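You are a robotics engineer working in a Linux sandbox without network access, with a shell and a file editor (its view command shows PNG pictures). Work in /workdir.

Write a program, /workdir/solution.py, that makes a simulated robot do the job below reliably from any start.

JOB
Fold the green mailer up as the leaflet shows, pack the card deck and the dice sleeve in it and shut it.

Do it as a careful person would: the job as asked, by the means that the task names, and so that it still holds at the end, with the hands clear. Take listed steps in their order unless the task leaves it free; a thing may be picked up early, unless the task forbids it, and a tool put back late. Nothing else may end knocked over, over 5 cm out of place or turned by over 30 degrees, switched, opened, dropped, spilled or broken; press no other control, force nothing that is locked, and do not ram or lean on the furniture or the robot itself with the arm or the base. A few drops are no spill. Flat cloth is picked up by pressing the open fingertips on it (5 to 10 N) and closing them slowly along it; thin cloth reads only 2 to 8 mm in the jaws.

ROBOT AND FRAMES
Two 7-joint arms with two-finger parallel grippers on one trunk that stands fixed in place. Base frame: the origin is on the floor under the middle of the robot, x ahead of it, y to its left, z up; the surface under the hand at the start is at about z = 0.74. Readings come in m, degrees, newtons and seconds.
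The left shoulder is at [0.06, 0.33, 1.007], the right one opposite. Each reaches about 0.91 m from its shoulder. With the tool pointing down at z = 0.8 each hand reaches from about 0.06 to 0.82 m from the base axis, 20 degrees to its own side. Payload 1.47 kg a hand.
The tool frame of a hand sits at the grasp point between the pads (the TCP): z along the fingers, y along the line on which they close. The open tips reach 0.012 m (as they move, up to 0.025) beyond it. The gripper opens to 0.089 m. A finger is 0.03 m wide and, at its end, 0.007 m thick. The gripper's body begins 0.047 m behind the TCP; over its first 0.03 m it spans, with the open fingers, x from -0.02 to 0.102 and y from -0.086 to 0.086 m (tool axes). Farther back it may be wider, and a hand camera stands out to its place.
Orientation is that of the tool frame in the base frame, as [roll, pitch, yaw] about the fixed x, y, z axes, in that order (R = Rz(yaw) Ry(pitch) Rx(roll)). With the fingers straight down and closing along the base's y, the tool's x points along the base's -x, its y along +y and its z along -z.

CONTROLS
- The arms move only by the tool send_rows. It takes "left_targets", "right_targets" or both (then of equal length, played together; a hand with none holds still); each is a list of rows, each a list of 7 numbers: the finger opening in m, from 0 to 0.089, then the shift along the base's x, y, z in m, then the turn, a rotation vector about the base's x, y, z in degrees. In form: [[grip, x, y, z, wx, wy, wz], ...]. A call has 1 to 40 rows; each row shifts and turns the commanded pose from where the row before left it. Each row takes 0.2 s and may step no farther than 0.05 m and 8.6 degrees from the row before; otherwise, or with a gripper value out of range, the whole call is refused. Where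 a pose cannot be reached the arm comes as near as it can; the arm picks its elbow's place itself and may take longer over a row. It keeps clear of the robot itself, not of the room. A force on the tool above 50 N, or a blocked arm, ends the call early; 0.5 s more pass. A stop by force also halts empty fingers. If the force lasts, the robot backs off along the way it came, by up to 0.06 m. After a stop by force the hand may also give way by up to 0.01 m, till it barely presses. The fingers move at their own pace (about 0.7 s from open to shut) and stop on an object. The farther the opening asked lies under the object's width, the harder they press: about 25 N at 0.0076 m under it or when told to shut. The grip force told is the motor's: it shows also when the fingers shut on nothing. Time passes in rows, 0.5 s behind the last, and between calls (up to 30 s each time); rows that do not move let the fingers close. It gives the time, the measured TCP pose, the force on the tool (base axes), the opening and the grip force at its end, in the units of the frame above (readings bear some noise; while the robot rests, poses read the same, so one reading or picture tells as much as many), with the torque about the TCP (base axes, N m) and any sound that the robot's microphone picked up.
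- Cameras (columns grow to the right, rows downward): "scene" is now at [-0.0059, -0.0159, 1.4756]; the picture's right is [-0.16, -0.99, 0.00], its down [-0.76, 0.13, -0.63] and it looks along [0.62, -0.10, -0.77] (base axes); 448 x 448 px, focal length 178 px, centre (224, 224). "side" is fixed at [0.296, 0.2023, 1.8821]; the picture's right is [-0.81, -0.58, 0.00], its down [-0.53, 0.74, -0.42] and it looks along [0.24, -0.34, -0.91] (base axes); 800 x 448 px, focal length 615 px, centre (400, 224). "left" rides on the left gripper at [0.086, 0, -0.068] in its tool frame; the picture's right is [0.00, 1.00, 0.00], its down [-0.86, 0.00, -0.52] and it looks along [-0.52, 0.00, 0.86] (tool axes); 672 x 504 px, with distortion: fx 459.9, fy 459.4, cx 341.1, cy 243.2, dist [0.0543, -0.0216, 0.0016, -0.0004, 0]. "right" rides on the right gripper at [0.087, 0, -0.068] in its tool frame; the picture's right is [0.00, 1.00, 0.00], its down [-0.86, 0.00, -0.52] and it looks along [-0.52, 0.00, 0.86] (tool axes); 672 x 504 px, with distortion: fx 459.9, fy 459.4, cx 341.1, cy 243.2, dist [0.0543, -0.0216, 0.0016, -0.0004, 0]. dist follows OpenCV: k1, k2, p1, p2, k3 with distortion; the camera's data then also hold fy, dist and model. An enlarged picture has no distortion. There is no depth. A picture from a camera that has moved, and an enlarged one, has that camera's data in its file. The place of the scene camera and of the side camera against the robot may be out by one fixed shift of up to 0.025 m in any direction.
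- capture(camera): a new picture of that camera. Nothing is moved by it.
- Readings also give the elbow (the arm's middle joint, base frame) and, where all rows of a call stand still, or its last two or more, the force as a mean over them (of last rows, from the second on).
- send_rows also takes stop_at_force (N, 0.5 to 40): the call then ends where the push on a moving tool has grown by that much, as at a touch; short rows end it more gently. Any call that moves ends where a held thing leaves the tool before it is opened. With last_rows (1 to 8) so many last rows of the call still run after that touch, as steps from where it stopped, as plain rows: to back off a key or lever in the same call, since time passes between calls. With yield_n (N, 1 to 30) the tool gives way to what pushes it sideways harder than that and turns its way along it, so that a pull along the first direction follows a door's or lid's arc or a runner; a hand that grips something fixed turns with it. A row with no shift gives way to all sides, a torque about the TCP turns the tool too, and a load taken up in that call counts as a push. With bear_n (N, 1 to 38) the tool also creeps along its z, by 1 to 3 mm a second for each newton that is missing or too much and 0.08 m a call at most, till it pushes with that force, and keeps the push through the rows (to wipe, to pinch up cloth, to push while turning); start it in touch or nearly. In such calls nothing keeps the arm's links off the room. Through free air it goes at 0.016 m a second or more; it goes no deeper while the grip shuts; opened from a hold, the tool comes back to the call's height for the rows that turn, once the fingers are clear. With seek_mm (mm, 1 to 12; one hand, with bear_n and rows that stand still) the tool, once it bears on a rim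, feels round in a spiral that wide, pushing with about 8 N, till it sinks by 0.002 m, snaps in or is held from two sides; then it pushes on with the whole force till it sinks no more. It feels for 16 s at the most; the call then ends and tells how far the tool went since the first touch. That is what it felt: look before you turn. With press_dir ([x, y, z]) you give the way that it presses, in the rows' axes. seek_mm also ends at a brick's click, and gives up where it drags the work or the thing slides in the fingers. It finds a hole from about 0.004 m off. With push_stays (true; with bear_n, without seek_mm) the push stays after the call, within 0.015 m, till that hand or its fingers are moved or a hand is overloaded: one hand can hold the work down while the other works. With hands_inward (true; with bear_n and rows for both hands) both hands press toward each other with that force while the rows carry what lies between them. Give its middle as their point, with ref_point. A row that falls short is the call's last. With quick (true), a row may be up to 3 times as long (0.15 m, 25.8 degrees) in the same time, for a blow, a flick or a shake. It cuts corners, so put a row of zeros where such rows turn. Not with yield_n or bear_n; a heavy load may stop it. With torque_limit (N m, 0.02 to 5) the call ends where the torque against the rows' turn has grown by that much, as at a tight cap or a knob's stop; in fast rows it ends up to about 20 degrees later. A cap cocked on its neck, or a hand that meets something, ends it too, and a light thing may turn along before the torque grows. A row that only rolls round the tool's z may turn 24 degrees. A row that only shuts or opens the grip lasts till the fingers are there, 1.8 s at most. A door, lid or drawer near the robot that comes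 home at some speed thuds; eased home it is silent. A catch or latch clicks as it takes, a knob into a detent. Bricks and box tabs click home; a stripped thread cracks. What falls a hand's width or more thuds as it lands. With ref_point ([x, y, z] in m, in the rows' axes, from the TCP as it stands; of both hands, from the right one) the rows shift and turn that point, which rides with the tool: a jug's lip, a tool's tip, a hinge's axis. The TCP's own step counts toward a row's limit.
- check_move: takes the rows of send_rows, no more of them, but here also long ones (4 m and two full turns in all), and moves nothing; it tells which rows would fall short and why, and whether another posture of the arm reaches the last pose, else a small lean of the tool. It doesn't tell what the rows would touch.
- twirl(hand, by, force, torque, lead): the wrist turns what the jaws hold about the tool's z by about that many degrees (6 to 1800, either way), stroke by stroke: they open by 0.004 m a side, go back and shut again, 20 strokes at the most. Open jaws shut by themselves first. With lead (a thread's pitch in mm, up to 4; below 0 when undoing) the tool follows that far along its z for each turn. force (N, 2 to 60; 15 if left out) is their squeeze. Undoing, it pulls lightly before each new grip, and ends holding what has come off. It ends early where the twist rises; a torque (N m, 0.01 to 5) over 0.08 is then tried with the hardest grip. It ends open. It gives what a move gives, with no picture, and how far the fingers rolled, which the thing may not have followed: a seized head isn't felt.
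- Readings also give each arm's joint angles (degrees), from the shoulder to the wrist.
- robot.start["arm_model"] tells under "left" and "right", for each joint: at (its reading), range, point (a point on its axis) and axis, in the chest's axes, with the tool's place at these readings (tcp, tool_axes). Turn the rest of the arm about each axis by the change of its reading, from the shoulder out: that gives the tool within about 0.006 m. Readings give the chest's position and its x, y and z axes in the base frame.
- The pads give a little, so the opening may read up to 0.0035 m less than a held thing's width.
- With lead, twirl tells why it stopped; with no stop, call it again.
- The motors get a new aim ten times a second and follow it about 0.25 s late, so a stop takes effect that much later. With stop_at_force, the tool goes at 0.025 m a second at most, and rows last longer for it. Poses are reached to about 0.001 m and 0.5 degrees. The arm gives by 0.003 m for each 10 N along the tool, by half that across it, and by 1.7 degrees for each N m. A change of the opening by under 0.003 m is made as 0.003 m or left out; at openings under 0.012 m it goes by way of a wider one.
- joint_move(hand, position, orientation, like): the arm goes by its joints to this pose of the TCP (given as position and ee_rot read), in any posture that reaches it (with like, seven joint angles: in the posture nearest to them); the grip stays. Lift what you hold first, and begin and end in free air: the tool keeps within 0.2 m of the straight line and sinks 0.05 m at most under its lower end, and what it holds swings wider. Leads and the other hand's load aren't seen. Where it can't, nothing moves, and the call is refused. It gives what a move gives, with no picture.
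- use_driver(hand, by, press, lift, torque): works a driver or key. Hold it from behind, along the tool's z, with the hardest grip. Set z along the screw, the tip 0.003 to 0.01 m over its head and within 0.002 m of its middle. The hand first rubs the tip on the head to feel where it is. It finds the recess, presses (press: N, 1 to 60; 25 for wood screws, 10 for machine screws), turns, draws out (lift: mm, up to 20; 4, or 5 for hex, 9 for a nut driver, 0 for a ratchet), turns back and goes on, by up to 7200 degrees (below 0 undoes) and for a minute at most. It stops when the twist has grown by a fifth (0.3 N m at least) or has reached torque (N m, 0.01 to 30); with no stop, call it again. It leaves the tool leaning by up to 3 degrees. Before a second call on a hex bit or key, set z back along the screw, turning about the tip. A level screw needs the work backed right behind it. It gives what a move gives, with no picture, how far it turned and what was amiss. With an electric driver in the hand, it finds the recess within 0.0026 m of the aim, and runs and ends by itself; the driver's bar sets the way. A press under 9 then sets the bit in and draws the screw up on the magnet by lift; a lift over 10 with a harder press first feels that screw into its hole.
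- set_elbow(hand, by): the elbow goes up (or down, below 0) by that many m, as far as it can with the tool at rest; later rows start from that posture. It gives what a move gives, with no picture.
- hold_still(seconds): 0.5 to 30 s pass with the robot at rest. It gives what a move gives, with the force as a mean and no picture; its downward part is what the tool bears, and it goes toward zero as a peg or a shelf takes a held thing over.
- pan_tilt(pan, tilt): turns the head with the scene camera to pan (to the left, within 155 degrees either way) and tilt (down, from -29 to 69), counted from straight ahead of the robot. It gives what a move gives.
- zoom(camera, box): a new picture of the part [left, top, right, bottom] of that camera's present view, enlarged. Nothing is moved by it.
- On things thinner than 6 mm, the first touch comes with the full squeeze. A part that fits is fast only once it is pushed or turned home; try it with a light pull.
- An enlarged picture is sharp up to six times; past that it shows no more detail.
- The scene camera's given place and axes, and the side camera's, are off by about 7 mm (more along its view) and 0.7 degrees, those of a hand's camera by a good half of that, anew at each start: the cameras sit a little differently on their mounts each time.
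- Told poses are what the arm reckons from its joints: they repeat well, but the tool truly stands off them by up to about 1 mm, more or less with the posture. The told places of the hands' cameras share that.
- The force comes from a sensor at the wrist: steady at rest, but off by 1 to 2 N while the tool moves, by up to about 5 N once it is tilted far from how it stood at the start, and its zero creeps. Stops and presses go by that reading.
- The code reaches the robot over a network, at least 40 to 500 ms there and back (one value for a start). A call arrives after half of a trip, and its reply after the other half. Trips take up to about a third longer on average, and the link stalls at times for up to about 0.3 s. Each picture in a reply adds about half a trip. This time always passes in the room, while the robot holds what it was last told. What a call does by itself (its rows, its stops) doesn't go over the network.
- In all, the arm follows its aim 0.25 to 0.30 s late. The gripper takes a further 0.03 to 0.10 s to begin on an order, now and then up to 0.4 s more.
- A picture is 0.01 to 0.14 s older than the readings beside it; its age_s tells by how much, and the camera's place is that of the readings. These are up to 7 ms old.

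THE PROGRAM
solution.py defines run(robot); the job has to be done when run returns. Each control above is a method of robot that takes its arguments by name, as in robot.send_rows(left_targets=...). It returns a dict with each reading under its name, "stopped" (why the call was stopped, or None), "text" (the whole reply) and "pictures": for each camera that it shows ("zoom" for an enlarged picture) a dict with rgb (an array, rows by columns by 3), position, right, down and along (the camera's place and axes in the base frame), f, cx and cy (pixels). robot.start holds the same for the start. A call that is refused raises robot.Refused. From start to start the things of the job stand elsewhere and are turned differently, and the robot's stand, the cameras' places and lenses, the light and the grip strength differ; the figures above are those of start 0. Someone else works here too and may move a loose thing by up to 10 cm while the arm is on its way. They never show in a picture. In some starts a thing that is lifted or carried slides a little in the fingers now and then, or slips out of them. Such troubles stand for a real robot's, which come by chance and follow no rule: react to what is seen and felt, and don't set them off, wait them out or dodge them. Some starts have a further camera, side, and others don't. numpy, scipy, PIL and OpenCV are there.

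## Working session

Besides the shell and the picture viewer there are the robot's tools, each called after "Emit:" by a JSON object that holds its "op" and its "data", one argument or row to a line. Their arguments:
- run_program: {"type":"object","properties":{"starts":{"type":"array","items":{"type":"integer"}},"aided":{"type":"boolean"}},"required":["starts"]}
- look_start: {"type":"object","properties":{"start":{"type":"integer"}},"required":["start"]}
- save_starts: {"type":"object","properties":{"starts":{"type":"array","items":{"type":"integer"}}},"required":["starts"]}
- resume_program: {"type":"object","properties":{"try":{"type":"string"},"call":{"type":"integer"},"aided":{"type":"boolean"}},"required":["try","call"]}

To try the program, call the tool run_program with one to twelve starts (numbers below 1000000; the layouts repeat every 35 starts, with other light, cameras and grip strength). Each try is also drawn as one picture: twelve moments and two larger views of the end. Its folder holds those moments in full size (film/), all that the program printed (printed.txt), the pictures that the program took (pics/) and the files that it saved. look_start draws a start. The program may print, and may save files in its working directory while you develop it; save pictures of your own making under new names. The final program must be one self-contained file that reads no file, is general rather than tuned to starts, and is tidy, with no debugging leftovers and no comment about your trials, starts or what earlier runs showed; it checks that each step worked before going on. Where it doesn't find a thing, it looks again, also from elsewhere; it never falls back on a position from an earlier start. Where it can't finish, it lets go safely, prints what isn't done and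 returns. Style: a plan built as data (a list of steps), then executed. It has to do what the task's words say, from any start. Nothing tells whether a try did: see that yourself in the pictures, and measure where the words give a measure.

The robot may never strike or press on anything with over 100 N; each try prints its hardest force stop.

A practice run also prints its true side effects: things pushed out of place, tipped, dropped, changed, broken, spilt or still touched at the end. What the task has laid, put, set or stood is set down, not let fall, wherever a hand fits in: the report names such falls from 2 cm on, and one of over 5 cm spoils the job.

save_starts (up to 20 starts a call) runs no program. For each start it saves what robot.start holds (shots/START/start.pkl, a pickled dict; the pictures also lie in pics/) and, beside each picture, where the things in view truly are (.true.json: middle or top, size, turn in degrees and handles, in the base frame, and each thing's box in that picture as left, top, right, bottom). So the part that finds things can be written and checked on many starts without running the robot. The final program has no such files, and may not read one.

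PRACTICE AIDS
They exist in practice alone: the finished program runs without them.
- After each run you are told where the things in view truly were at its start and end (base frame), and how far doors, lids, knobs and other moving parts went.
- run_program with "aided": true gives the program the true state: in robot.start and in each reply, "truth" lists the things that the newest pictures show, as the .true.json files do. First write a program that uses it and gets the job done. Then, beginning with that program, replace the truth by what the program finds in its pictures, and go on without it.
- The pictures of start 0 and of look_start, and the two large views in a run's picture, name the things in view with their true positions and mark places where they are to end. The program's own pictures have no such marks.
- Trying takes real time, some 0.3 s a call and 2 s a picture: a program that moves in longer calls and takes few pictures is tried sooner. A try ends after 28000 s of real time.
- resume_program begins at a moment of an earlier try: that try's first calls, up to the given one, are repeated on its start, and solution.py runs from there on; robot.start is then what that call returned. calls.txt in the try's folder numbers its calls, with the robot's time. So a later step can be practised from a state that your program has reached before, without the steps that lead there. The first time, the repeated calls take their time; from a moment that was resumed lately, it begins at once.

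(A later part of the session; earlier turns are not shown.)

View /tmp/ends.png

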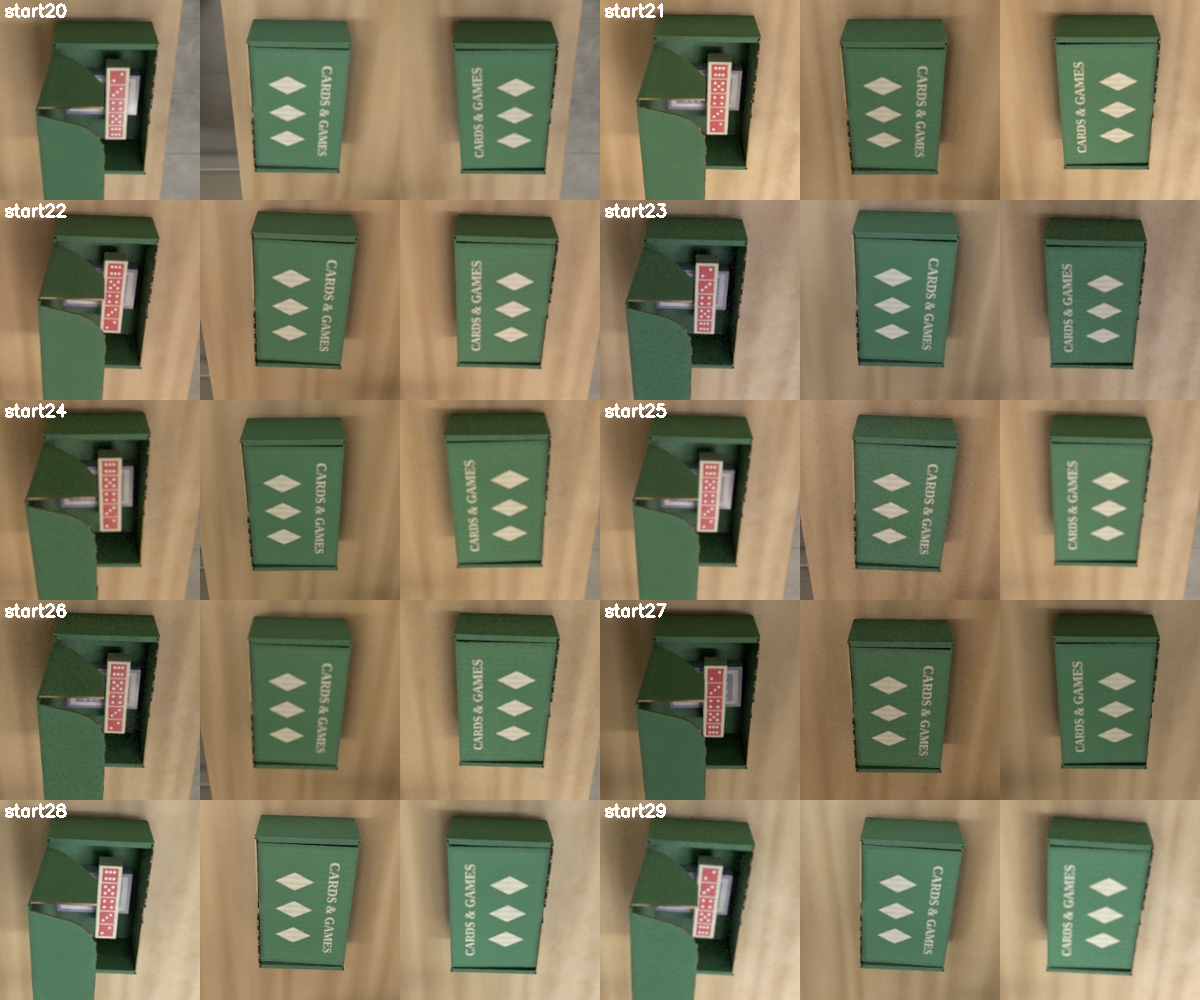

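Emit:
{"op": "run_program", "data": {
  "starts": [30,31,32,33,34],
  "aided": false
}}

```text
start 30: the program ran to its end; ended at 292 s after 147 calls; force stops 0; side effects: none; picture: runs/064_start30/film.png
truly, at the start (base frame, m): green mailer middle [0.419, -0.191, 0.741], turned -106.0 degrees; card deck middle [0.479, 0.141, 0.749], turned -82.0 degrees; green mailer inside top [0.423, -0.192, 0.742], turned -106.0 degrees; dice sleeve middle [0.427, -0.475, 0.751], turned 43.0 degrees; green mailer right back ear middle [0.467, -0.322, 0.741], turned to 0.0 degrees (shut 90.0, open 0.0); green mailer right inner wall middle [0.366, -0.371, 0.741], turned to 0.0 degrees (shut 90.0, open 0.0); green mailer right wall top middle [0.375, -0.34, 0.741], turned to 0.0 degrees (shut 90.0, open 0.0); green mailer right outer wall middle [0.385, -0.308, 0.741], turned to -0.0 degrees (shut 90.0, open 0.0); green mailer right lid wing middle [0.551, -0.34, 0.741], turned to 0.0 degrees (shut 90.0, open 0.0); green mailer back wall middle [0.5, -0.215, 0.741], turned to -0.0 degrees (shut 90.0, open 0.0); green mailer right front ear middle [0.308, -0.275, 0.741], turned to -0.0 degrees (shut 90.0, open 0.0); green mailer left wall top middle [0.463, -0.042, 0.741], turned to 0.0 degrees (shut 90.0, open 0.0); green mailer left inner wall middle [0.472, -0.01, 0.741], turned to 0.0 degrees (shut 90.0, open 0.0); green mailer left outer wall middle [0.453, -0.074, 0.741], turned to -0.0 degrees (shut 90.0, open 0.0); green mailer lid middle [0.58, -0.238, 0.741], turned to -0.0 degrees (shut 90.0, open 0.0); green mailer left front ear middle [0.371, -0.06, 0.741], turned to -0.0 degrees (shut 90.0, open 0.0)
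truly, at the end (base frame, m): green mailer middle [0.354, 0.012, 0.741], turned -93.0 degrees; card deck middle [0.467, 0.409, 0.749], turned -82.0 degrees; green mailer inside top [0.358, 0.011, 0.742], turned -93.0 degrees; dice sleeve middle [0.427, -0.475, 0.751], turned 43.0 degrees; green mailer left inner wall middle [0.365, 0.199, 0.741], turned to -0.0 degrees (shut 90.0, open 0.0); green mailer right inner wall middle [0.343, -0.176, 0.741], turned to 0.0 degrees (shut 90.0, open 0.0); green mailer left wall top middle [0.363, 0.167, 0.741], turned to 0.2 degrees (shut 90.0, open 0.0); green mailer right wall top middle [0.345, -0.143, 0.741], turned to 0.4 degrees (shut 90.0, open 0.0); green mailer left outer wall middle [0.361, 0.134, 0.741], turned to -0.0 degrees (shut 90.0, open 0.0); green mailer right outer wall middle [0.347, -0.11, 0.741], turned to -0.0 degrees (shut 90.0, open 0.0); green mailer left front ear middle [0.278, 0.128, 0.741], turned to 0.0 degrees (shut 90.0, open 0.0); green mailer right back ear middle [0.43, -0.105, 0.741], turned to 0.0 degrees (shut 90.0, open 0.0); green mailer left back ear middle [0.443, 0.119, 0.741], turned to 0.0 degrees (shut 90.0, open 0.0); green mailer right front ear middle [0.265, -0.095, 0.741], turned to 0.0 degrees (shut 90.0, open 0.0); green mailer right lid wing middle [0.516, -0.104, 0.741], turned to 0.0 degrees (shut 90.0, open 0.0); green mailer left lid wing middle [0.529, 0.108, 0.741], turned to 0.0 degrees (shut 90.0, open 0.0)
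truly, parts that move: green mailer right back ear turns from 90 (shut) to 0 (open) degrees: 0 at the start, 0 to 0 on the way, 0 at the end; green mailer right inner wall turns from 90 (shut) to 0 (open) degrees: 0 at the start, 0 to 0 on the way, 0 at the end; green mailer right wall top turns from 90 (shut) to 0 (open) degrees: 0 at the start, 0 to 0.4 on the way, 0.4 at the end; green mailer right outer wall turns from 90 (shut) to 0 (open) degrees: -0 at the start, -0 to -0 on the way, -0 at the end; green mailer right lid wing turns from 90 (shut) to 0 (open) degrees: 0 at the start, 0 to 0 on the way, 0 at the end; green mailer back wall turns from 90 (shut) to 0 (open) degrees: -0 at the start, -0 to -0 on the way, -0 at the end; green mailer right front ear turns from 90 (shut) to 0 (open) degrees: -0 at the start, -0 to -0 on the way, 0 at the end; green mailer left wall top turns from 90 (shut) to 0 (open) degrees: 0 at the start, 0 to 0.2 on the way, 0.2 at the end
Could not calibrate the hand cameras: the views of the blank do not agree
Could not calibrate the hand cameras: the views of the blank do not agree
Could not calibrate the hand cameras: the views of the blank do not agree
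Could not calibrate the hand cameras: the views of the blank do not agree
Not done: calibrate the hand cameras; fold up the front wall; fold up the back wall; fold in the right ears; fold in the left ears; roll in the right side wall; roll in the left side wall; pack the card deck; pack the dice sleeve; fold the wings and the tuck; keep the dice sleeve clear of the wings; shut the lid; press the lid home

start 31: the program ran to its end; ended at 1020 s after 546 calls; force stops 0; side effects: none; picture: runs/064_start31/film.png
truly, at the start (base frame, m): green mailer middle [0.412, 0.008, 0.741], turned -75.0 degrees; card deck middle [0.38, 0.398, 0.749], turned 3.0 degrees; green mailer inside top [0.416, 0.009, 0.742], turned -75.0 degrees; dice sleeve middle [0.534, -0.245, 0.751], turned 150.0 degrees; green mailer left back ear middle [0.464, 0.138, 0.741], turned to 0.0 degrees (shut 90.0, open 0.0); green mailer left wall top middle [0.373, 0.158, 0.741], turned to 0.0 degrees (shut 90.0, open 0.0); green mailer left inner wall middle [0.364, 0.19, 0.741], turned to 0.0 degrees (shut 90.0, open 0.0); green mailer left outer wall middle [0.381, 0.126, 0.741], turned to -0.0 degrees (shut 90.0, open 0.0); green mailer right inner wall middle [0.46, -0.174, 0.741], turned to 0.0 degrees (shut 90.0, open 0.0); green mailer left lid wing middle [0.549, 0.154, 0.741], turned to 0.0 degrees (shut 90.0, open 0.0); green mailer right wall top middle [0.452, -0.142, 0.741], turned to 0.0 degrees (shut 90.0, open 0.0); green mailer right outer wall middle [0.443, -0.11, 0.741], turned to -0.0 degrees (shut 90.0, open 0.0); green mailer right front ear middle [0.361, -0.121, 0.741], turned to -0.0 degrees (shut 90.0, open 0.0); green mailer left front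 ear middle [0.304, 0.095, 0.741], turned to -0.0 degrees (shut 90.0, open 0.0); green mailer back wall middle [0.494, 0.03, 0.741], turned to -0.0 degrees (shut 90.0, open 0.0); green mailer right back ear middle [0.521, -0.079, 0.741], turned to 0.0 degrees (shut 90.0, open 0.0)
truly, at the end (base frame, m): green mailer middle [0.51, -0.001, 0.741], turned -88.0 degrees; card deck middle [0.511, 0.003, 0.751], turned -90.0 degrees; green mailer inside top [0.514, -0.001, 0.742], turned -88.0 degrees; dice sleeve middle [0.497, -0.006, 0.772], turned -89.0 degrees; green mailer left wall top middle [0.507, 0.088, 0.803], turned to 88.2 degrees (shut 90.0, open 0.0); green mailer right wall top middle [0.513, -0.09, 0.803], turned to 88.9 degrees (shut 90.0, open 0.0); green mailer left outer wall middle [0.507, 0.09, 0.772], turned to 89.6 degrees (shut 90.0, open 0.0); green mailer right outer wall middle [0.513, -0.092, 0.772], turned to 89.6 degrees (shut 90.0, open 0.0); green mailer left inner wall middle [0.507, 0.085, 0.773], turned to 91.8 degrees (shut 90.0, open 0.0); green mailer left lid wing middle [0.508, 0.078, 0.778], turned to 98.3 degrees (shut 90.0, open 0.0); green mailer left back ear middle [0.537, 0.089, 0.77], turned to 89.5 degrees (shut 90.0, open 0.0); green mailer right inner wall middle [0.513, -0.087, 0.773], turned to 91.4 degrees (shut 90.0, open 0.0); green mailer right front ear middle [0.483, -0.09, 0.771], turned to 89.6 degrees (shut 90.0, open 0.0); green mailer left front ear middle [0.477, 0.087, 0.771], turned to 89.5 degrees (shut 90.0, open 0.0); green mailer right lid wing middle [0.513, -0.078, 0.778], turned to 103.2 degrees (shut 90.0, open 0.0); green mailer right back ear middle [0.543, -0.088, 0.77], turned to 89.5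 degrees (shut 90.0, open 0.0)
truly, parts that move: green mailer left back ear turns from 90 (shut) to 0 (open) degrees: 0 at the start, -1.2 to 156.9 on the way, 89.5 at the end; green mailer left wall top turns from 90 (shut) to 0 (open) degrees: 0 at the start, 0 to 103.7 on the way, 88.2 at the end; green mailer left inner wall turns from 90 (shut) to 0 (open) degrees: 0 at the start, 0 to 105.6 on the way, 91.8 at the end; green mailer left outer wall turns from 90 (shut) to 0 (open) degrees: -0 at the start, -0 to 90.4 on the way, 89.6 at the end; green mailer right inner wall turns from 90 (shut) to 0 (open) degrees: 0 at the start, 0 to 95.2 on the way, 91.4 at the end; green mailer left lid wing turns from 90 (shut) to 0 (open) degrees: 0 at the start, 0 to 172 on the way, 98.3 at the end; green mailer right wall top turns from 90 (shut) to 0 (open) degrees: 0 at the start, 0 to 102.9 on the way, 88.9 at the end; green mailer right outer wall turns from 90 (shut) to 0 (open) degrees: -0 at the start, -0 to 90.5 on the way, 89.6 at the end
The mailer is folded, packed and shut.

start 32: the program ran to its end; ended at 159 s after 74 calls; force stops 0; side effects: none; picture: runs/064_start32/film.png
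truly, at the start (base frame, m): green mailer middle [0.566, -0.063, 0.741], turned 123.0 degrees; card deck middle [0.629, 0.2, 0.749], turned -17.0 degrees; green mailer inside top [0.563, -0.065, 0.742], turned 123.0 degrees; dice sleeve middle [0.441, -0.346, 0.751], turned 119.0 degrees; green mailer left back ear middle [0.557, -0.201, 0.741], turned to 0.0 degrees (shut 90.0, open 0.0); green mailer left lid wing middle [0.481, -0.243, 0.741], turned to 0.0 degrees (shut 90.0, open 0.0); green mailer left inner wall middle [0.668, -0.221, 0.741], turned to 0.0 degrees (shut 90.0, open 0.0); green mailer left wall top middle [0.65, -0.193, 0.741], turned to 0.0 degrees (shut 90.0, open 0.0); green mailer left outer wall middle [0.632, -0.165, 0.741], turned to -0.0 degrees (shut 90.0, open 0.0); green mailer back wall middle [0.495, -0.108, 0.741], turned to -0.0 degrees (shut 90.0, open 0.0); green mailer lid middle [0.425, -0.153, 0.741], turned to -0.0 degrees (shut 90.0, open 0.0); green mailer left front ear middle [0.696, -0.112, 0.741], turned to -0.0 degrees (shut 90.0, open 0.0); green mailer tuck flap middle [0.357, -0.197, 0.741], turned to -0.0 degrees (shut 90.0, open 0.0); green mailer front wall middle [0.637, -0.017, 0.741], turned to 0.0 degrees (shut 90.0, open 0.0); green mailer right lid wing middle [0.367, -0.065, 0.741], turned to 0.0 degrees (shut 90.0, open 0.0); green mailer right back ear middle [0.436, -0.013, 0.741], turned to 0.0 degrees (shut 90.0, open 0.0)
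truly, at the end (base frame, m): green mailer middle [0.566, -0.063, 0.741], turned 123.0 degrees; card deck middle [0.469, 0.408, 0.749], turned -17.0 degrees; green mailer inside top [0.563, -0.065, 0.742], turned 123.0 degrees; dice sleeve middle [0.469, -0.408, 0.751], turned 119.0 degrees; green mailer left outer wall middle [0.632, -0.165, 0.741], turned to -0.0 degrees (shut 90.0, open 0.0); green mailer left wall top middle [0.65, -0.193, 0.741], turned to 0.0 degrees (shut 90.0, open 0.0); green mailer left back ear middle [0.557, -0.201, 0.741], turned to 0.0 degrees (shut 90.0, open 0.0); green mailer left front ear middle [0.696, -0.112, 0.741], turned to -0.0 degrees (shut 90.0, open 0.0); green mailer back wall middle [0.495, -0.108, 0.741], turned to -0.0 degrees (shut 90.0, open 0.0); green mailer left inner wall middle [0.668, -0.221, 0.741], turned to 0.0 degrees (shut 90.0, open 0.0); green mailer front wall middle [0.637, -0.017, 0.741], turned to 0.0 degrees (shut 90.0, open 0.0); green mailer left lid wing middle [0.481, -0.243, 0.741], turned to 0.0 degrees (shut 90.0, open 0.0); green mailer lid middle [0.425, -0.153, 0.741], turned to -0.0 degrees (shut 90.0, open 0.0); green mailer right outer wall middle [0.5, 0.04, 0.741], turned to -0.0 degrees (shut 90.0, open 0.0); green mailer right back ear middle [0.436, -0.013, 0.741], turned to 0.0 degrees (shut 90.0, open 0.0); green mailer right front ear middle [0.575, 0.076, 0.741], turned to -0.0 degrees (shut 90.0, open 0.0)
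truly, parts that move: green mailer left back ear turns from 90 (shut) to 0 (open) degrees: 0 at the start, 0 to 0 on the way, 0 at the end; green mailer left lid wing turns from 90 (shut) to 0 (open) degrees: 0 at the start, 0 to 0 on the way, 0 at the end; green mailer left inner wall turns from 90 (shut) to 0 (open) degrees: 0 at the start, 0 to 0 on the way, 0 at the end; green mailer left wall top turns from 90 (shut) to 0 (open) degrees: 0 at the start, 0 to 0 on the way, 0 at the end; green mailer left outer wall turns from 90 (shut) to 0 (open) degrees: -0 at the start, -0 to -0 on the way, -0 at the end; green mailer back wall turns from 90 (shut) to 0 (open) degrees: -0 at the start, -0 to -0 on the way, -0 at the end; green mailer lid turns from 90 (shut) to 0 (open) degrees: -0 at the start, -0 to -0 on the way, -0 at the end; green mailer left front ear turns from 90 (shut) to 0 (open) degrees: -0 at the start, -0 to -0 on the way, -0 at the end
Could not slide the blank to the table's edge: a pose is out of reach
Could not slide the blank to the table's edge: a pose is out of reach
Could not slide the blank to the table's edge: a pose is out of reach
Could not slide the blank to the table's edge: a pose is out of reach
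Could not take the hands clear: a pose is out of reach
Not done: slide the blank to the table's edge; calibrate the hand cameras; fold up the front wall; fold up the back wall; fold in the right ears; fold in the left ears; roll in the right side wall; roll in the left side wall; pack the card deck; pack the dice sleeve; fold the wings and the tuck; keep the dice sleeve clear of the wings; shut the lid; press the lid home

start 33: the program ran to its end; ended at 1055 s after 569 calls; force stops 0; side effects: none; picture: runs/064_start33/film.png
truly, at the start (base frame, m): green mailer middle [0.543, -0.04, 0.741], turned -128.0 degrees; card deck middle [0.475, 0.27, 0.749], turned 105.0 degrees; green mailer inside top [0.546, -0.042, 0.742], turned -128.0 degrees; dice sleeve middle [0.518, -0.289, 0.751], turned 43.0 degrees; green mailer right back ear middle [0.539, -0.179, 0.741], turned to 0.0 degrees (shut 90.0, open 0.0); green mailer right inner wall middle [0.426, -0.188, 0.741], turned to 0.0 degrees (shut 90.0, open 0.0); green mailer right wall top middle [0.447, -0.162, 0.741], turned to 0.0 degrees (shut 90.0, open 0.0); green mailer right lid wing middle [0.61, -0.227, 0.741], turned to 0.0 degrees (shut 90.0, open 0.0); green mailer right outer wall middle [0.467, -0.136, 0.741], turned to -0.0 degrees (shut 90.0, open 0.0); green mailer back wall middle [0.609, -0.092, 0.741], turned to -0.0 degrees (shut 90.0, open 0.0); green mailer right front ear middle [0.408, -0.077, 0.741], turned to -0.0 degrees (shut 90.0, open 0.0); green mailer lid middle [0.675, -0.144, 0.741], turned to -0.0 degrees (shut 90.0, open 0.0); green mailer front wall middle [0.476, 0.012, 0.741], turned to 0.0 degrees (shut 90.0, open 0.0); green mailer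 tuck flap middle [0.738, -0.193, 0.741], turned to -0.0 degrees (shut 90.0, open 0.0); green mailer left front ear middle [0.547, 0.099, 0.741], turned to -0.0 degrees (shut 90.0, open 0.0); green mailer left outer wall middle [0.618, 0.056, 0.741], turned to -0.0 degrees (shut 90.0, open 0.0)
truly, at the end (base frame, m): green mailer middle [0.513, 0.005, 0.741], turned -97.0 degrees; card deck middle [0.515, 0.002, 0.751], turned -95.0 degrees; green mailer inside top [0.517, 0.005, 0.742], turned -97.0 degrees; dice sleeve middle [0.499, 0.009, 0.772], turned 85.0 degrees; green mailer right wall top middle [0.503, -0.083, 0.803], turned to 88.2 degrees (shut 90.0, open 0.0); green mailer left wall top middle [0.523, 0.093, 0.803], turned to 89.2 degrees (shut 90.0, open 0.0); green mailer right outer wall middle [0.503, -0.085, 0.772], turned to 89.6 degrees (shut 90.0, open 0.0); green mailer left outer wall middle [0.524, 0.096, 0.772], turned to 89.6 degrees (shut 90.0, open 0.0); green mailer right back ear middle [0.532, -0.086, 0.77], turned to 89.5 degrees (shut 90.0, open 0.0); green mailer left front ear middle [0.493, 0.097, 0.771], turned to 89.5 degrees (shut 90.0, open 0.0); green mailer right inner wall middle [0.503, -0.08, 0.773], turned to 91.8 degrees (shut 90.0, open 0.0); green mailer left inner wall middle [0.523, 0.091, 0.773], turned to 90.9 degrees (shut 90.0, open 0.0); green mailer left lid wing middle [0.522, 0.084, 0.778], turned to 98.1 degrees (shut 90.0, open 0.0); green mailer right lid wing middle [0.504, -0.071, 0.778], turned to 103.2 degrees (shut 90.0, open 0.0); green mailer right front ear middle [0.473, -0.079, 0.771], turned to 89.6 degrees (shut 90.0, open 0.0); green mailer left back ear middle [0.553, 0.09, 0.77], turned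 to 89.5 degrees (shut 90.0, open 0.0)
truly, parts that move: green mailer right back ear turns from 90 (shut) to 0 (open) degrees: 0 at the start, -34.3 to 154.1 on the way, 89.5 at the end; green mailer right inner wall turns from 90 (shut) to 0 (open) degrees: 0 at the start, 0 to 106.4 on the way, 91.8 at the end; green mailer right wall top turns from 90 (shut) to 0 (open) degrees: 0 at the start, 0 to 103.5 on the way, 88.2 at the end; green mailer right lid wing turns from 90 (shut) to 0 (open) degrees: 0 at the start, 0 to 172 on the way, 103.2 at the end; green mailer right outer wall turns from 90 (shut) to 0 (open) degrees: -0 at the start, -0 to 90.4 on the way, 89.6 at the end; green mailer back wall turns from 90 (shut) to 0 (open) degrees: -0 at the start, -0.7 to 144.7 on the way, 91.1 at the end; green mailer right front ear turns from 90 (shut) to 0 (open) degrees: -0 at the start, -9.8 to 167.3 on the way, 89.6 at the end; green mailer lid turns from 90 (shut) to 0 (open) degrees: -0 at the start, -0.7 to 91.1 on the way, 91.1 at the end
The mailer is folded, packed and shut.

start 34: the program ran to its end; ended at 175 s after 104 calls; force stops 0; side effects: none; picture: runs/064_start34/film.png
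truly, at the start (base frame, m): green mailer middle [0.464, -0.162, 0.741], turned -106.0 degrees; card deck middle [0.508, 0.196, 0.749], turned -178.0 degrees; green mailer inside top [0.468, -0.163, 0.742], turned -106.0 degrees; dice sleeve middle [0.627, -0.363, 0.752], turned -30.0 degrees; green mailer left inner wall middle [0.516, 0.019, 0.741], turned to -0.0 degrees (shut 90.0, open 0.0); green mailer left wall top middle [0.507, -0.013, 0.741], turned to -0.0 degrees (shut 90.0, open 0.0); green mailer left front ear middle [0.416, -0.031, 0.741], turned to -0.0 degrees (shut 90.0, open 0.0); green mailer left outer wall middle [0.498, -0.045, 0.741], turned to -0.0 degrees (shut 90.0, open 0.0); green mailer right inner wall middle [0.411, -0.343, 0.741], turned to 0.0 degrees (shut 90.0, open 0.0); green mailer right wall top middle [0.42, -0.311, 0.741], turned to 0.0 degrees (shut 90.0, open 0.0); green mailer right outer wall middle [0.43, -0.279, 0.741], turned to -0.0 degrees (shut 90.0, open 0.0); green mailer left back ear middle [0.575, -0.078, 0.741], turned to 0.0 degrees (shut 90.0, open 0.0); green mailer right front ear middle [0.353, -0.246, 0.741], turned to -0.0 degrees (shut 90.0, open 0.0); green mailer right back ear middle [0.512, -0.293, 0.741], turned to 0.0 degrees (shut 90.0, open 0.0); green mailer front wall middle [0.383, -0.138, 0.741], turned to 0.0 degrees (shut 90.0, open 0.0); green mailer right lid wing middle [0.596, -0.311, 0.741], turned to -0.0 degrees (shut 90.0, open 0.0)
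truly, at the end (base frame, m): green mailer middle [0.408, 0.011, 0.741], turned -94.0 degrees; card deck middle [0.47, 0.412, 0.749], turned -178.0 degrees; green mailer inside top [0.412, 0.01, 0.742], turned -94.0 degrees; dice sleeve middle [0.466, -0.394, 0.751], turned -42.0 degrees; green mailer left inner wall middle [0.42, 0.198, 0.741], turned to -0.0 degrees (shut 90.0, open 0.0); green mailer right inner wall middle [0.396, -0.177, 0.741], turned to -0.1 degrees (shut 90.0, open 0.0); green mailer left wall top middle [0.418, 0.166, 0.741], turned to 0.2 degrees (shut 90.0, open 0.0); green mailer right wall top middle [0.398, -0.144, 0.741], turned to 0.1 degrees (shut 90.0, open 0.0); green mailer left outer wall middle [0.416, 0.132, 0.741], turned to -0.0 degrees (shut 90.0, open 0.0); green mailer right outer wall middle [0.4, -0.111, 0.741], turned to -0.0 degrees (shut 90.0, open 0.0); green mailer right back ear middle [0.484, -0.106, 0.741], turned to 0.0 degrees (shut 90.0, open 0.0); green mailer left front ear middle [0.333, 0.128, 0.741], turned to 0.0 degrees (shut 90.0, open 0.0); green mailer left back ear middle [0.498, 0.117, 0.741], turned to 0.0 degrees (shut 90.0, open 0.0); green mailer right front ear middle [0.318, -0.096, 0.741], turned to 0.0 degrees (shut 90.0, open 0.0); green mailer right lid wing middle [0.57, -0.106, 0.741], turned to 0.0 degrees (shut 90.0, open 0.0); green mailer left lid wing middle [0.583, 0.105, 0.741], turned to 0.0 degrees (shut 90.0, open 0.0)
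truly, parts that move: green mailer left inner wall turns from 90 (shut) to 0 (open) degrees: -0 at the start, -0 to -0 on the way, -0 at the end; green mailer left wall top turns from 90 (shut) to 0 (open) degrees: -0 at the start, -0 to 0.2 on the way, 0.2 at the end; green mailer left front ear turns from 90 (shut) to 0 (open) degrees: -0 at the start, -0 to -0 on the way, 0 at the end; green mailer left outer wall turns from 90 (shut) to 0 (open) degrees: -0 at the start, -0 to -0 on the way, -0 at the end; green mailer right inner wall turns from 90 (shut) to 0 (open) degrees: 0 at the start, -0.2 to 0 on the way, -0.1 at the end; green mailer right wall top turns from 90 (shut) to 0 (open) degrees: 0 at the start, -0.1 to 0.3 on the way, 0.1 at the end; green mailer right outer wall turns from 90 (shut) to 0 (open) degrees: -0 at the start, -0 to -0 on the way, -0 at the end; green mailer left back ear turns from 90 (shut) to 0 (open) degrees: 0 at the start, 0 to 0 on the way, 0 at the end
Could not slide the blank to the table's edge: it found no way there; nothing moved
Could not slide the blank to the table's edge: it found no way there; nothing moved
Could not slide the blank to the table's edge: it found no way there; nothing moved
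Could not slide the blank to the table's edge: it found no way there; nothing moved
Not done: slide the blank to the table's edge; calibrate the hand cameras; fold up the front wall; fold up the back wall; fold in the right ears; fold in the left ears; roll in the right side wall; roll in the left side wall; pack the card deck; pack the dice sleeve; fold the wings and the tuck; keep the dice sleeve clear of the wings; shut the lid; press the lid home
```

```bash
cd /workdir; for s in 30 32 34; do echo "== $s"; tail -22 runs/064_start$s/calls.txt | cut -c1-230; done
```

```text
== 30
126 247.0 s send_rows
127 251.4 s joint_move
128 253.7 s joint_move
129 253.7 s capture
130 256.0 s joint_move
131 256.1 s capture
132 259.1 s send_rows
133 261.4 s joint_move
134 261.5 s capture
135 264.3 s joint_move
136 264.4 s capture
137 269.3 s joint_move
138 269.4 s capture
139 273.7 s joint_move
140 275.5 s joint_move
141 275.6 s capture
142 277.7 s joint_move
143 277.8 s capture
144 283.6 s joint_move
145 283.6 s capture
146 287.2 s send_rows
147 291.5 s joint_move
== 32
53 119.2 s send_rows
54 121.0 s send_rows
55 124.1 s send_rows
56 125.8 s send_rows
57 127.7 s send_rows
58 129.8 s send_rows
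59 135.5 s joint_move
60 137.4 s send_rows
61 137.7 s capture
62 140.3 s joint_move
63 143.1 s send_rows
64 143.4 s capture
65 146.5 s joint_move
66 148.7 s send_rows
67 150.0 s send_rows
68 151.1 s send_rows
69 152.4 s send_rows
70 153.5 s send_rows
71 154.9 s send_rows
72 156.0 s send_rows
73 157.3 s send_rows
74 158.4 s send_rows
== 34
79 142.8 s joint_move
80 143.0 s capture
81 145.5 s send_rows
82 147.7 s send_rows
83 149.0 s joint_move
84 149.1 s capture
85 151.2 s joint_move
86 151.3 s capture
87 153.8 s send_rows
88 156.1 s send_rows
89 157.4 s joint_move
90 157.5 s capture
91 159.6 s joint_move
92 159.7 s capture
93 162.3 s send_rows
94 164.5 s send_rows
95 166.6 s joint_move
96 166.7 s capture
97 168.8 s joint_move
98 169.0 s capture
99 172.2 s send_rows
100 174.5 s send_rows
```

View /workdir/runs/064_start30/film.png

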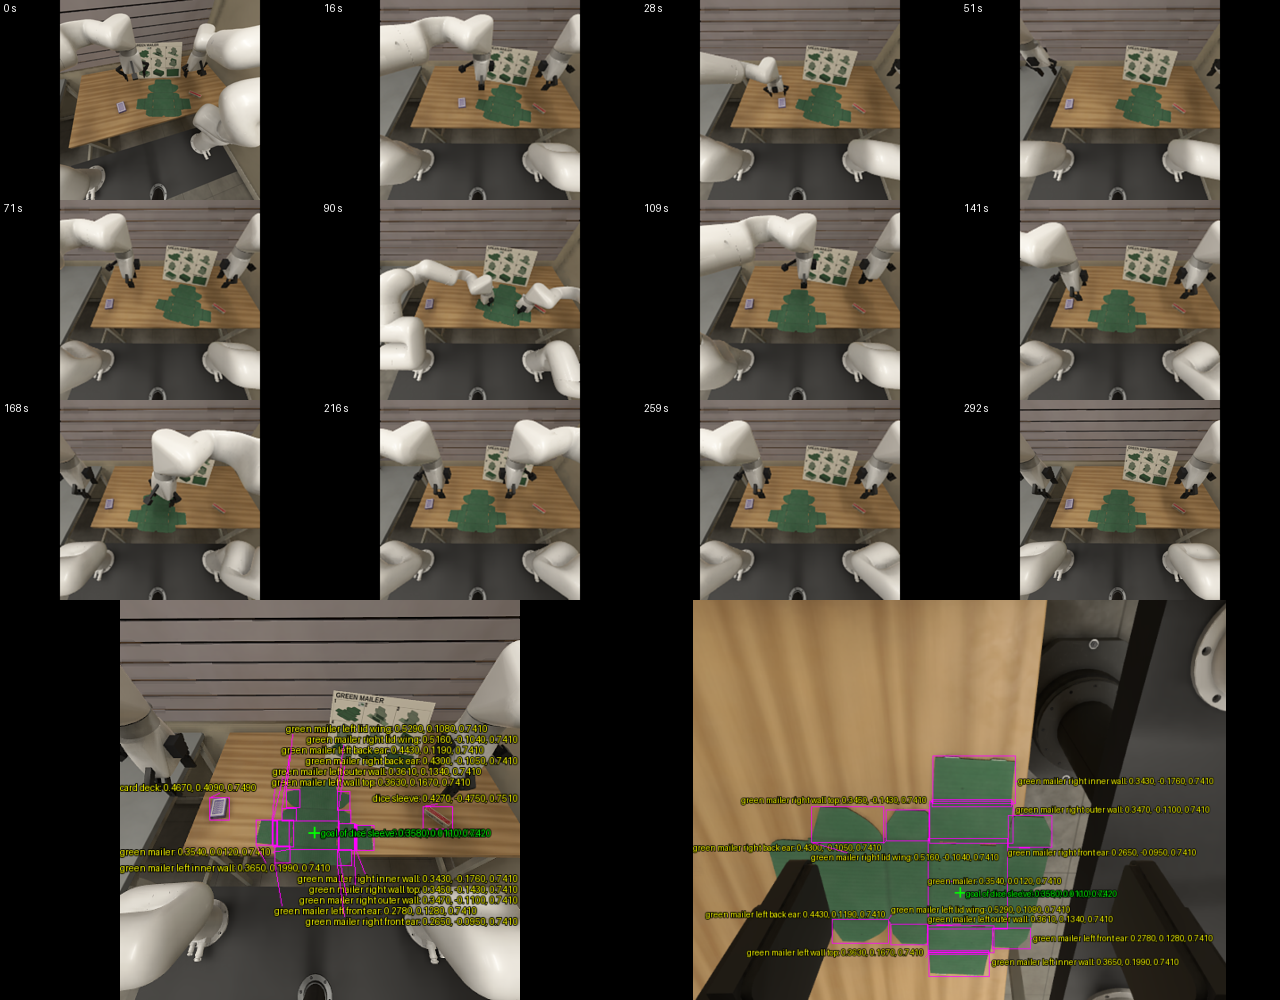

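View /workdir/runs/064_start32/film.png

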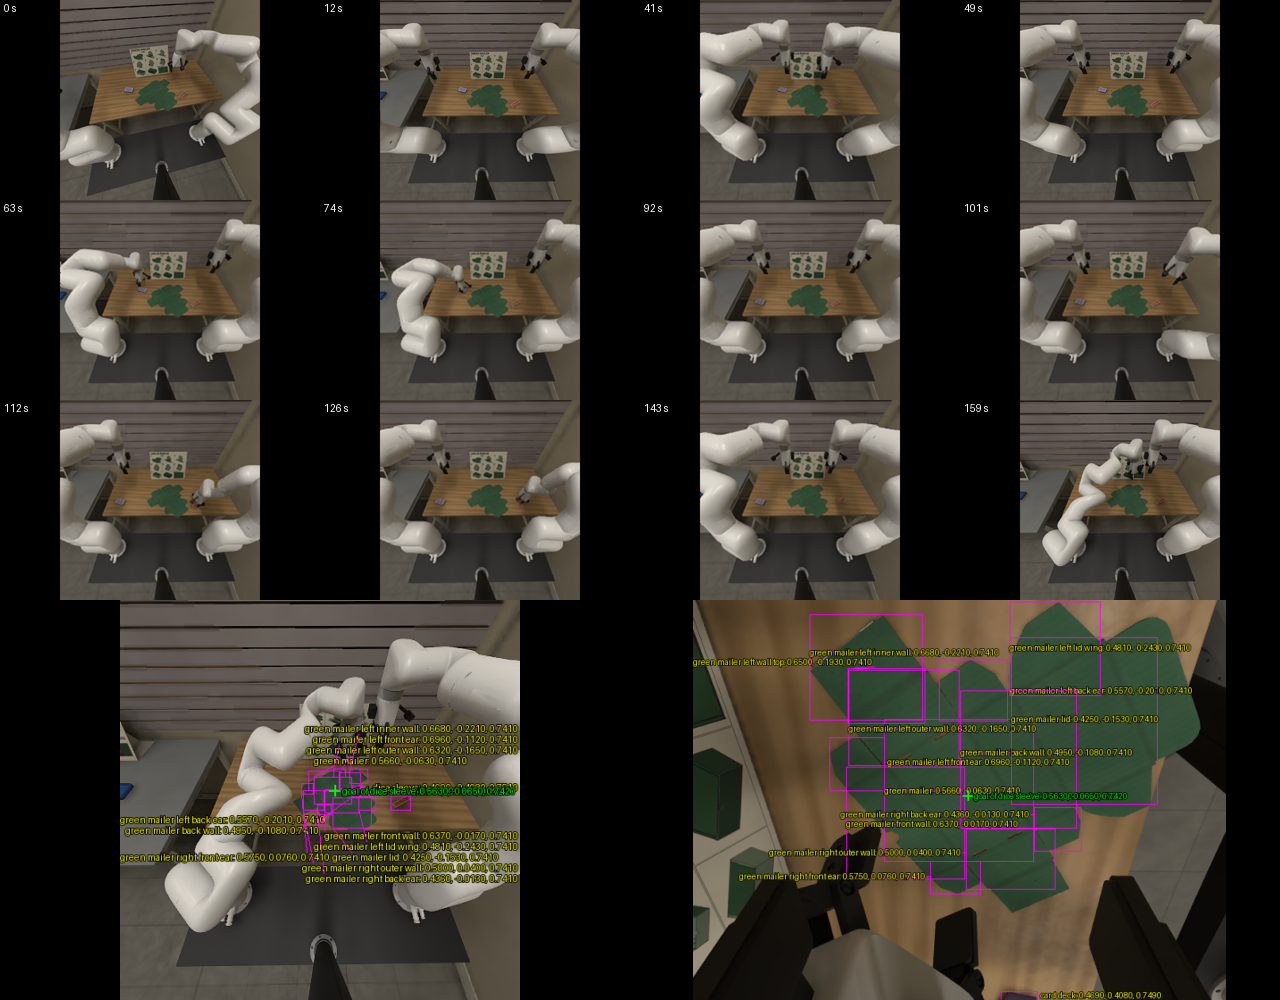

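View /workdir/runs/064_start34/film.png

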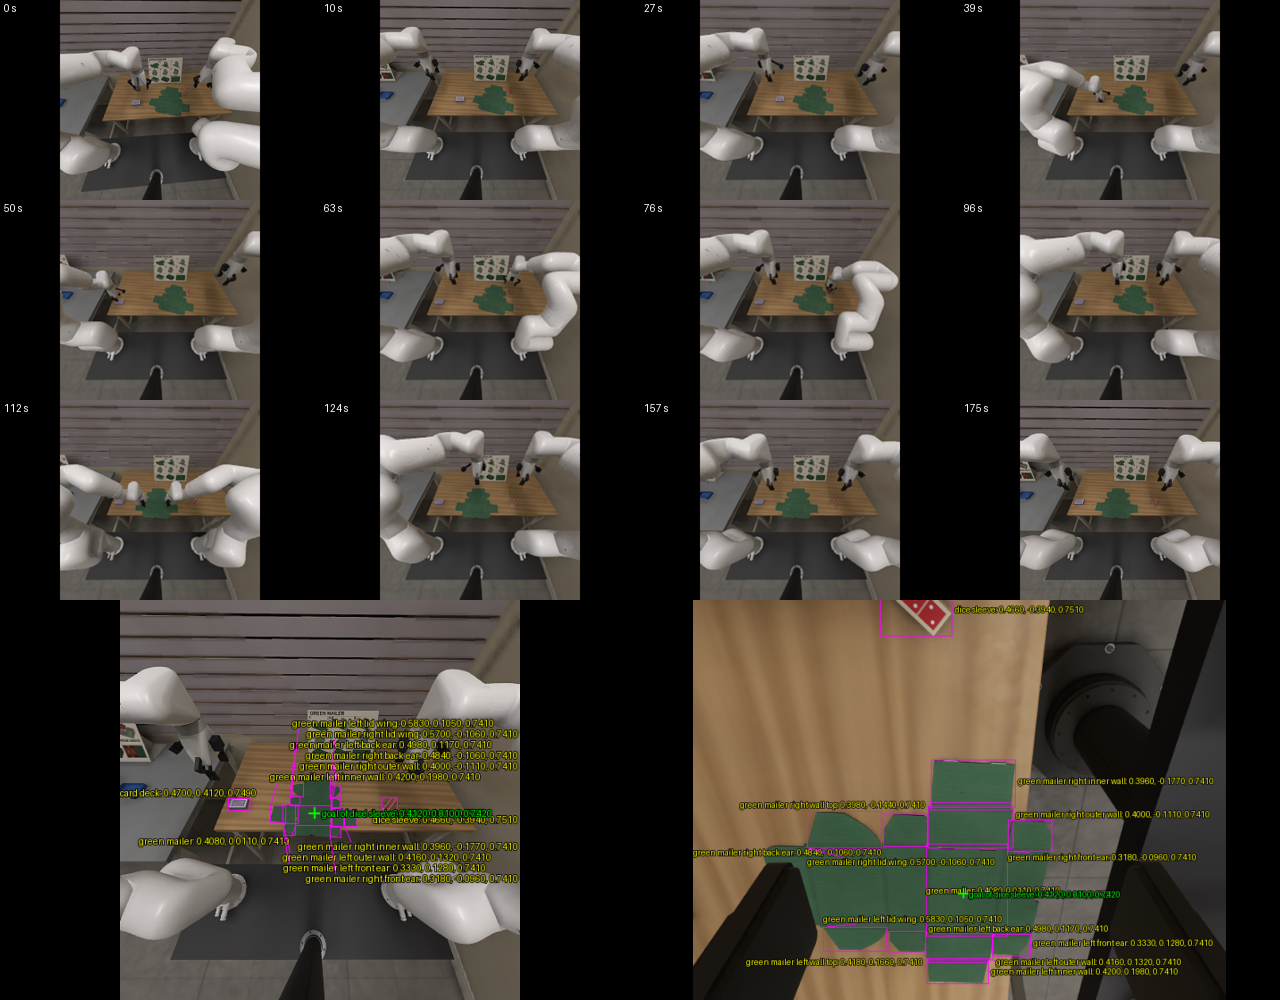

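```bash
cd /workdir && cat dev/py; cat dev/tv.py | head -60; echo ----; cat dev/dry.py; ls runs/064_start30/pics | grep png | tr '\n' ' '; cat runs/064_start30/pics/129_*.json
```

```text
#!/bin/bash
PYTHONPATH=/workdir/dev:/workdir:$PYTHONPATH exec python3 "$@"
"test helpers for the vision"
import sys,glob,pickle,time,cv2,numpy as np,vw
from solution import *
import solution as S
np.set_printoptions(precision=2,suppress=True,linewidth=200)
TR={'front wall':'front','back wall':'back','lid':'lid','tuck flap':'tuck'}
for x in SIDES: TR.update({NAME[x]+' '+k:(v,x) for k,v in{'front ear':'front ear','back ear':'back ear','outer wall':'outer','wall top':'ridge','inner wall':'inner','lid wing':'wing'}.items()})
def get(run,ns,mounts):
    D=[vw.load(run,n) for n in ns]; V=[View(d['cam'],d['pic'],mounts) for d in D]
    for v,d in zip(V,D):
        p=d['pic']; v.img=cv2.undistort(p['rgb'],v.lens,np.array(p['dist'],float)) if p.get('dist') is not None else p['rgb']
    return D,V
def true(d,name='green mailer'):
    t=d['things'][name]; return t['centre'][0]*1000,t['centre'][1]*1000,t['yaw']+90*(name=='card deck')
def err(th,t,per=360): return np.array([th.pose[0,3]-t[0],th.pose[1,3]-t[1],wrap(yaw_of(th.pose)-t[2],per)])
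def draw(th,v,k=2,allp=False):
    im=cv2.resize((255*(v.img/255)**.8).astype(np.uint8),None,fx=k,fy=k,interpolation=cv2.INTER_CUBIC); px,n=rims(th,v); f,nn,pl,_=match_outline(th,v,4)
    P=lambda p:tuple(np.int32(np.clip((p+.5)*k-.5,-9999,9999)*16))
    if allp:
        for p in px: cv2.circle(im,P(p),12,(0,200,255),-1,cv2.LINE_AA,4)
    e=pl-np.sum(px[f]*nn,1)
    for p,a,d in zip(px[f],nn,e): cv2.circle(im,P(p),14,(255,255,0),-1,cv2.LINE_AA,4); cv2.line(im,P(p),P(p+a*d*8),(255,0,0),1,cv2.LINE_AA,4)
    return im
----
"dry run of solution.py (debug build): kinematics + clearance. usage: dry.py edge bx,by,yaw deckx,y,yaw dicex,y,yaw"
import sys,pickle,numpy as np,os,cv2,re
os.chdir('/tmp'); sys.path[:0]=['/workdir','/workdir/dev']
import solution as S, geo
from scipy.spatial import cKDTree
S.print=lambda *a: print(*a) if '!!' in str(a) or 'not ' in str(a).lower() else None
st=pickle.load(open('/workdir/shots/17/start.pkl','rb')); a=sys.argv[1:]+['330','474,-71,-90','562,214,132','578,-350,0'][len(sys.argv)-1:]
EDGE=float(a[0]); PAN=os.environ.get('PAN')
class Fake:
    Refused=ZeroDivisionError; edge=EDGE; box=eval(a[1]); items=[eval(a[2]),eval(a[3])]
    def __init__(s):
        s.start=st; s.r=dict(st); s.k={h:S.Kinematics(st,h) for h in S.SIDES}; s.q={h:np.radians(st[S.NAME[h]+'_joint angles']) for h in s.k}; s.bad={}; s.g={h:89 for h in s.k}
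        s.T={h:s.k[h].forward(s.q[h][None])[0][0] for h in s.k}; s.W={}; s.r['text']='click click'; s.r['pictures']={c:dict(rgb=np.zeros((2,2,3),np.uint8)) for c in('left','right','scene')}; s.drags=0
    def fake(s,job):
        if sys._getframe(2).f_code.co_name=='drag_to_edge':
            s.drags+=1
            if s.drags==2: job.mailer.pose=S.on_table(EDGE+76,0,-90)
    def set(s,h,T,it):
        q,_=s.k[h].solve(T,s.q[h][None],it); F,P,_=s.k[h].forward(q); q=q[0]; e=np.linalg.norm((F[0]-T)[:3,3]); s.q[h]=q; n=S.NAME[h]; c=n[0]
        s.r[n+'_position']=list(T[:3,3]/1000); s.r[n+'_ee_rot']=list(S.Rotation.from_matrix(T[:3,:3]).as_euler('xyz',degrees=True)); s.T[h]=T; s.r[n+'_force']=[0,0,12]
        Q=np.degrees(q); m=np.minimum(Q-np.degrees(s.k[h].limits[:,0]),np.degrees(s.k[h].limits[:,1])-Q)
        if e>2: s.note(c+':IKERR',-e)
        if m.min()<5: s.note(f'{c}:J{m.argmin()+1}lim',m.min())
        if Q[3]<32: s.note(c+':J4straight',Q[3])
        p,lab=geo.samples(s.g[h]); w=S.apply(T,p); P=P[0]; arm=np.vstack([np.linspace(P[3],P[4],8),np.linspace(P[4],P[6],3)]); s.W[h]=(w,lab,arm)
        t=np.hypot(np.maximum(EDGE-w[:,0],0),np.maximum(w[:,2]-740,0)); t=np.where(t==0,-np.minimum(w[:,0]-EDGE,740-w[:,2]),t); t[np.char.startswith(lab,'pad')]+=12; t[np.char.startswith(lab,'bak')]+=8
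        if t.min()<4: s.note(f'{c}:{lab[t.argmin()]}/table',t.min())
        t=np.where((w[:,2]<970)&(abs(w[:,1])<330),EDGE+455+(w[:,2]-740)*.3-w[:,0],1e3)
        if t.min()<10: s.note(f'{c}:{lab[t.argmin()]}/leaflet',t.min())
        d=np.hypot(arm[:,0],arm[:,1]).min()-95
        if d<10: s.note(c+':arm/trunk',d)
        m=S._J[0].mailer
        if PAN and m.pose is not None and w[:,2].min()<1000 and 'glide' not in s.at:
            for pn,V in m.faces.items():
                poly=V[:,:2]; q=S.apply(np.linalg.inv(m.frame(pn)),w); lo=poly.min(0)-6; hi=poly.max(0)+6; k=(abs(q[:,2])<6)&(q[:,0]>lo[0])&(q[:,0]<hi[0])&(q[:,1]>lo[1])&(q[:,1]<hi[1])
                if not k.any(): continue
                d=geo.polydist(q[k],poly)
                for part in set(lab[k][d<2.4]):
                    if part[:3] not in('pad','bak'): s.note(f'{c}:{part[:3]}/{S._k(pn)}',d[lab[k]==part].min())
        if len(s.W)==2:
            A,B=s.W[-1],s.W[1]
            if np.linalg.norm((s.T[-1]-s.T[1])[:3,3])<450:
                d,i=cKDTree(A[0][::3]).query(B[0][::3],distance_upper_bound=30)
                if d.min()<20: s.note(f"hands:{A[1][::3][i[d.argmin()]]}/{B[1][::3][d.argmin()]}",d.min())
            d=np.linalg.norm(A[2][:,None]-B[2],axis=-1).min()-110
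            if d<15: s.note('arms',d)
    def note(s,k,v): s.bad[k]=min(v,s.bad.get(k,1e9))
    def flush(s):
        if s.bad: print(s.at,' '.join(f'{k}={v:.0f}' for k,v in s.bad.items()))
        s.bad={}; return dict(s.r)
    def joint_move(s,hand,position,orientation,like=None):
        h=-1 if hand=='left' else 1; s.q[h]=np.radians(like); s.at=S._where()
        s.set(h,S.pose_of(S.Rotation.from_euler('xyz',orientation,degrees=True).as_matrix(),np.array(position)*1000),10); return s.flush()
    def send_rows(s,**k):
        s.at=S._where(); R={h:k[S.NAME[h]+'_targets'] for h in s.k if S.NAME[h]+'_targets' in k}
        for i in range(len(next(iter(R.values())))):
            for h in R:
                r=R[h][i]; T=s.T[h]; s.g[h]=r[0]*1000; assert 0<=r[0]<=.089 and np.linalg.norm(r[1:4])<=.05 and np.linalg.norm(r[4:])<=8.6
                if any(r[1:]): s.set(h,S.pose_of(S.Rotation.from_rotvec(r[4:],degrees=True).as_matrix()@T[:3,:3],T[:3,3]+np.array(r[1:4])*1000),5)
                g=s.g[h]; s.r[S.NAME[h]+'_opening']=(g+10 if g in(49,16) else g if g>5 else 6.5 if re.search('squeeze_wing|pinch.*<seat_tabs',s.at) or 'hold_side' in s.at and S._J[0].mailer.locked else 2)/1000
        return s.flush()
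    def __getattr__(s,n): return lambda **k: dict(s.r)
S.run(Fake())
000_left.png 000_right.png 000_scene.png 000_side.png 007_scene.png 009_left.png 012_right.png 016_scene.png 022_left.png 024_left.png 043_scene.png 049_right.png 051_right.png 056_right.png 060_left.png 075_left.png 080_right.png 084_scene.png 086_left.png 088_right.png 092_left.png 094_left.png 097_left.png 100_right.png 103_right.png 105_right.png 110_left.png 113_right.png 116_left.png 118_left.png 121_left.png 124_right.png 126_right.png 129_right.png 133_left.png 136_right.png 139_left.png 141_left.png 144_left.png 147_right.png 149_right.png 152_right.png 156_left.png 158_right.png 162_left.png 164_left.png 166_left.png 170_right.png 172_right.png 174_right.png {"position": [0.2267, 0.0293, 1.1384], "right": [0.6433, 0.7656, 0.0013], "down": [0.6535, -0.55, 0.52], "along": [0.3988, -0.3337, -0.8541], "f": 459.9, "cx": 341.1, "cy": 243.2, "fy": 459.4, "dist": [0.0543, -0.0216, 0.0016, -0.0004, 0], "model": "radial", "age_s": 0.05}
```

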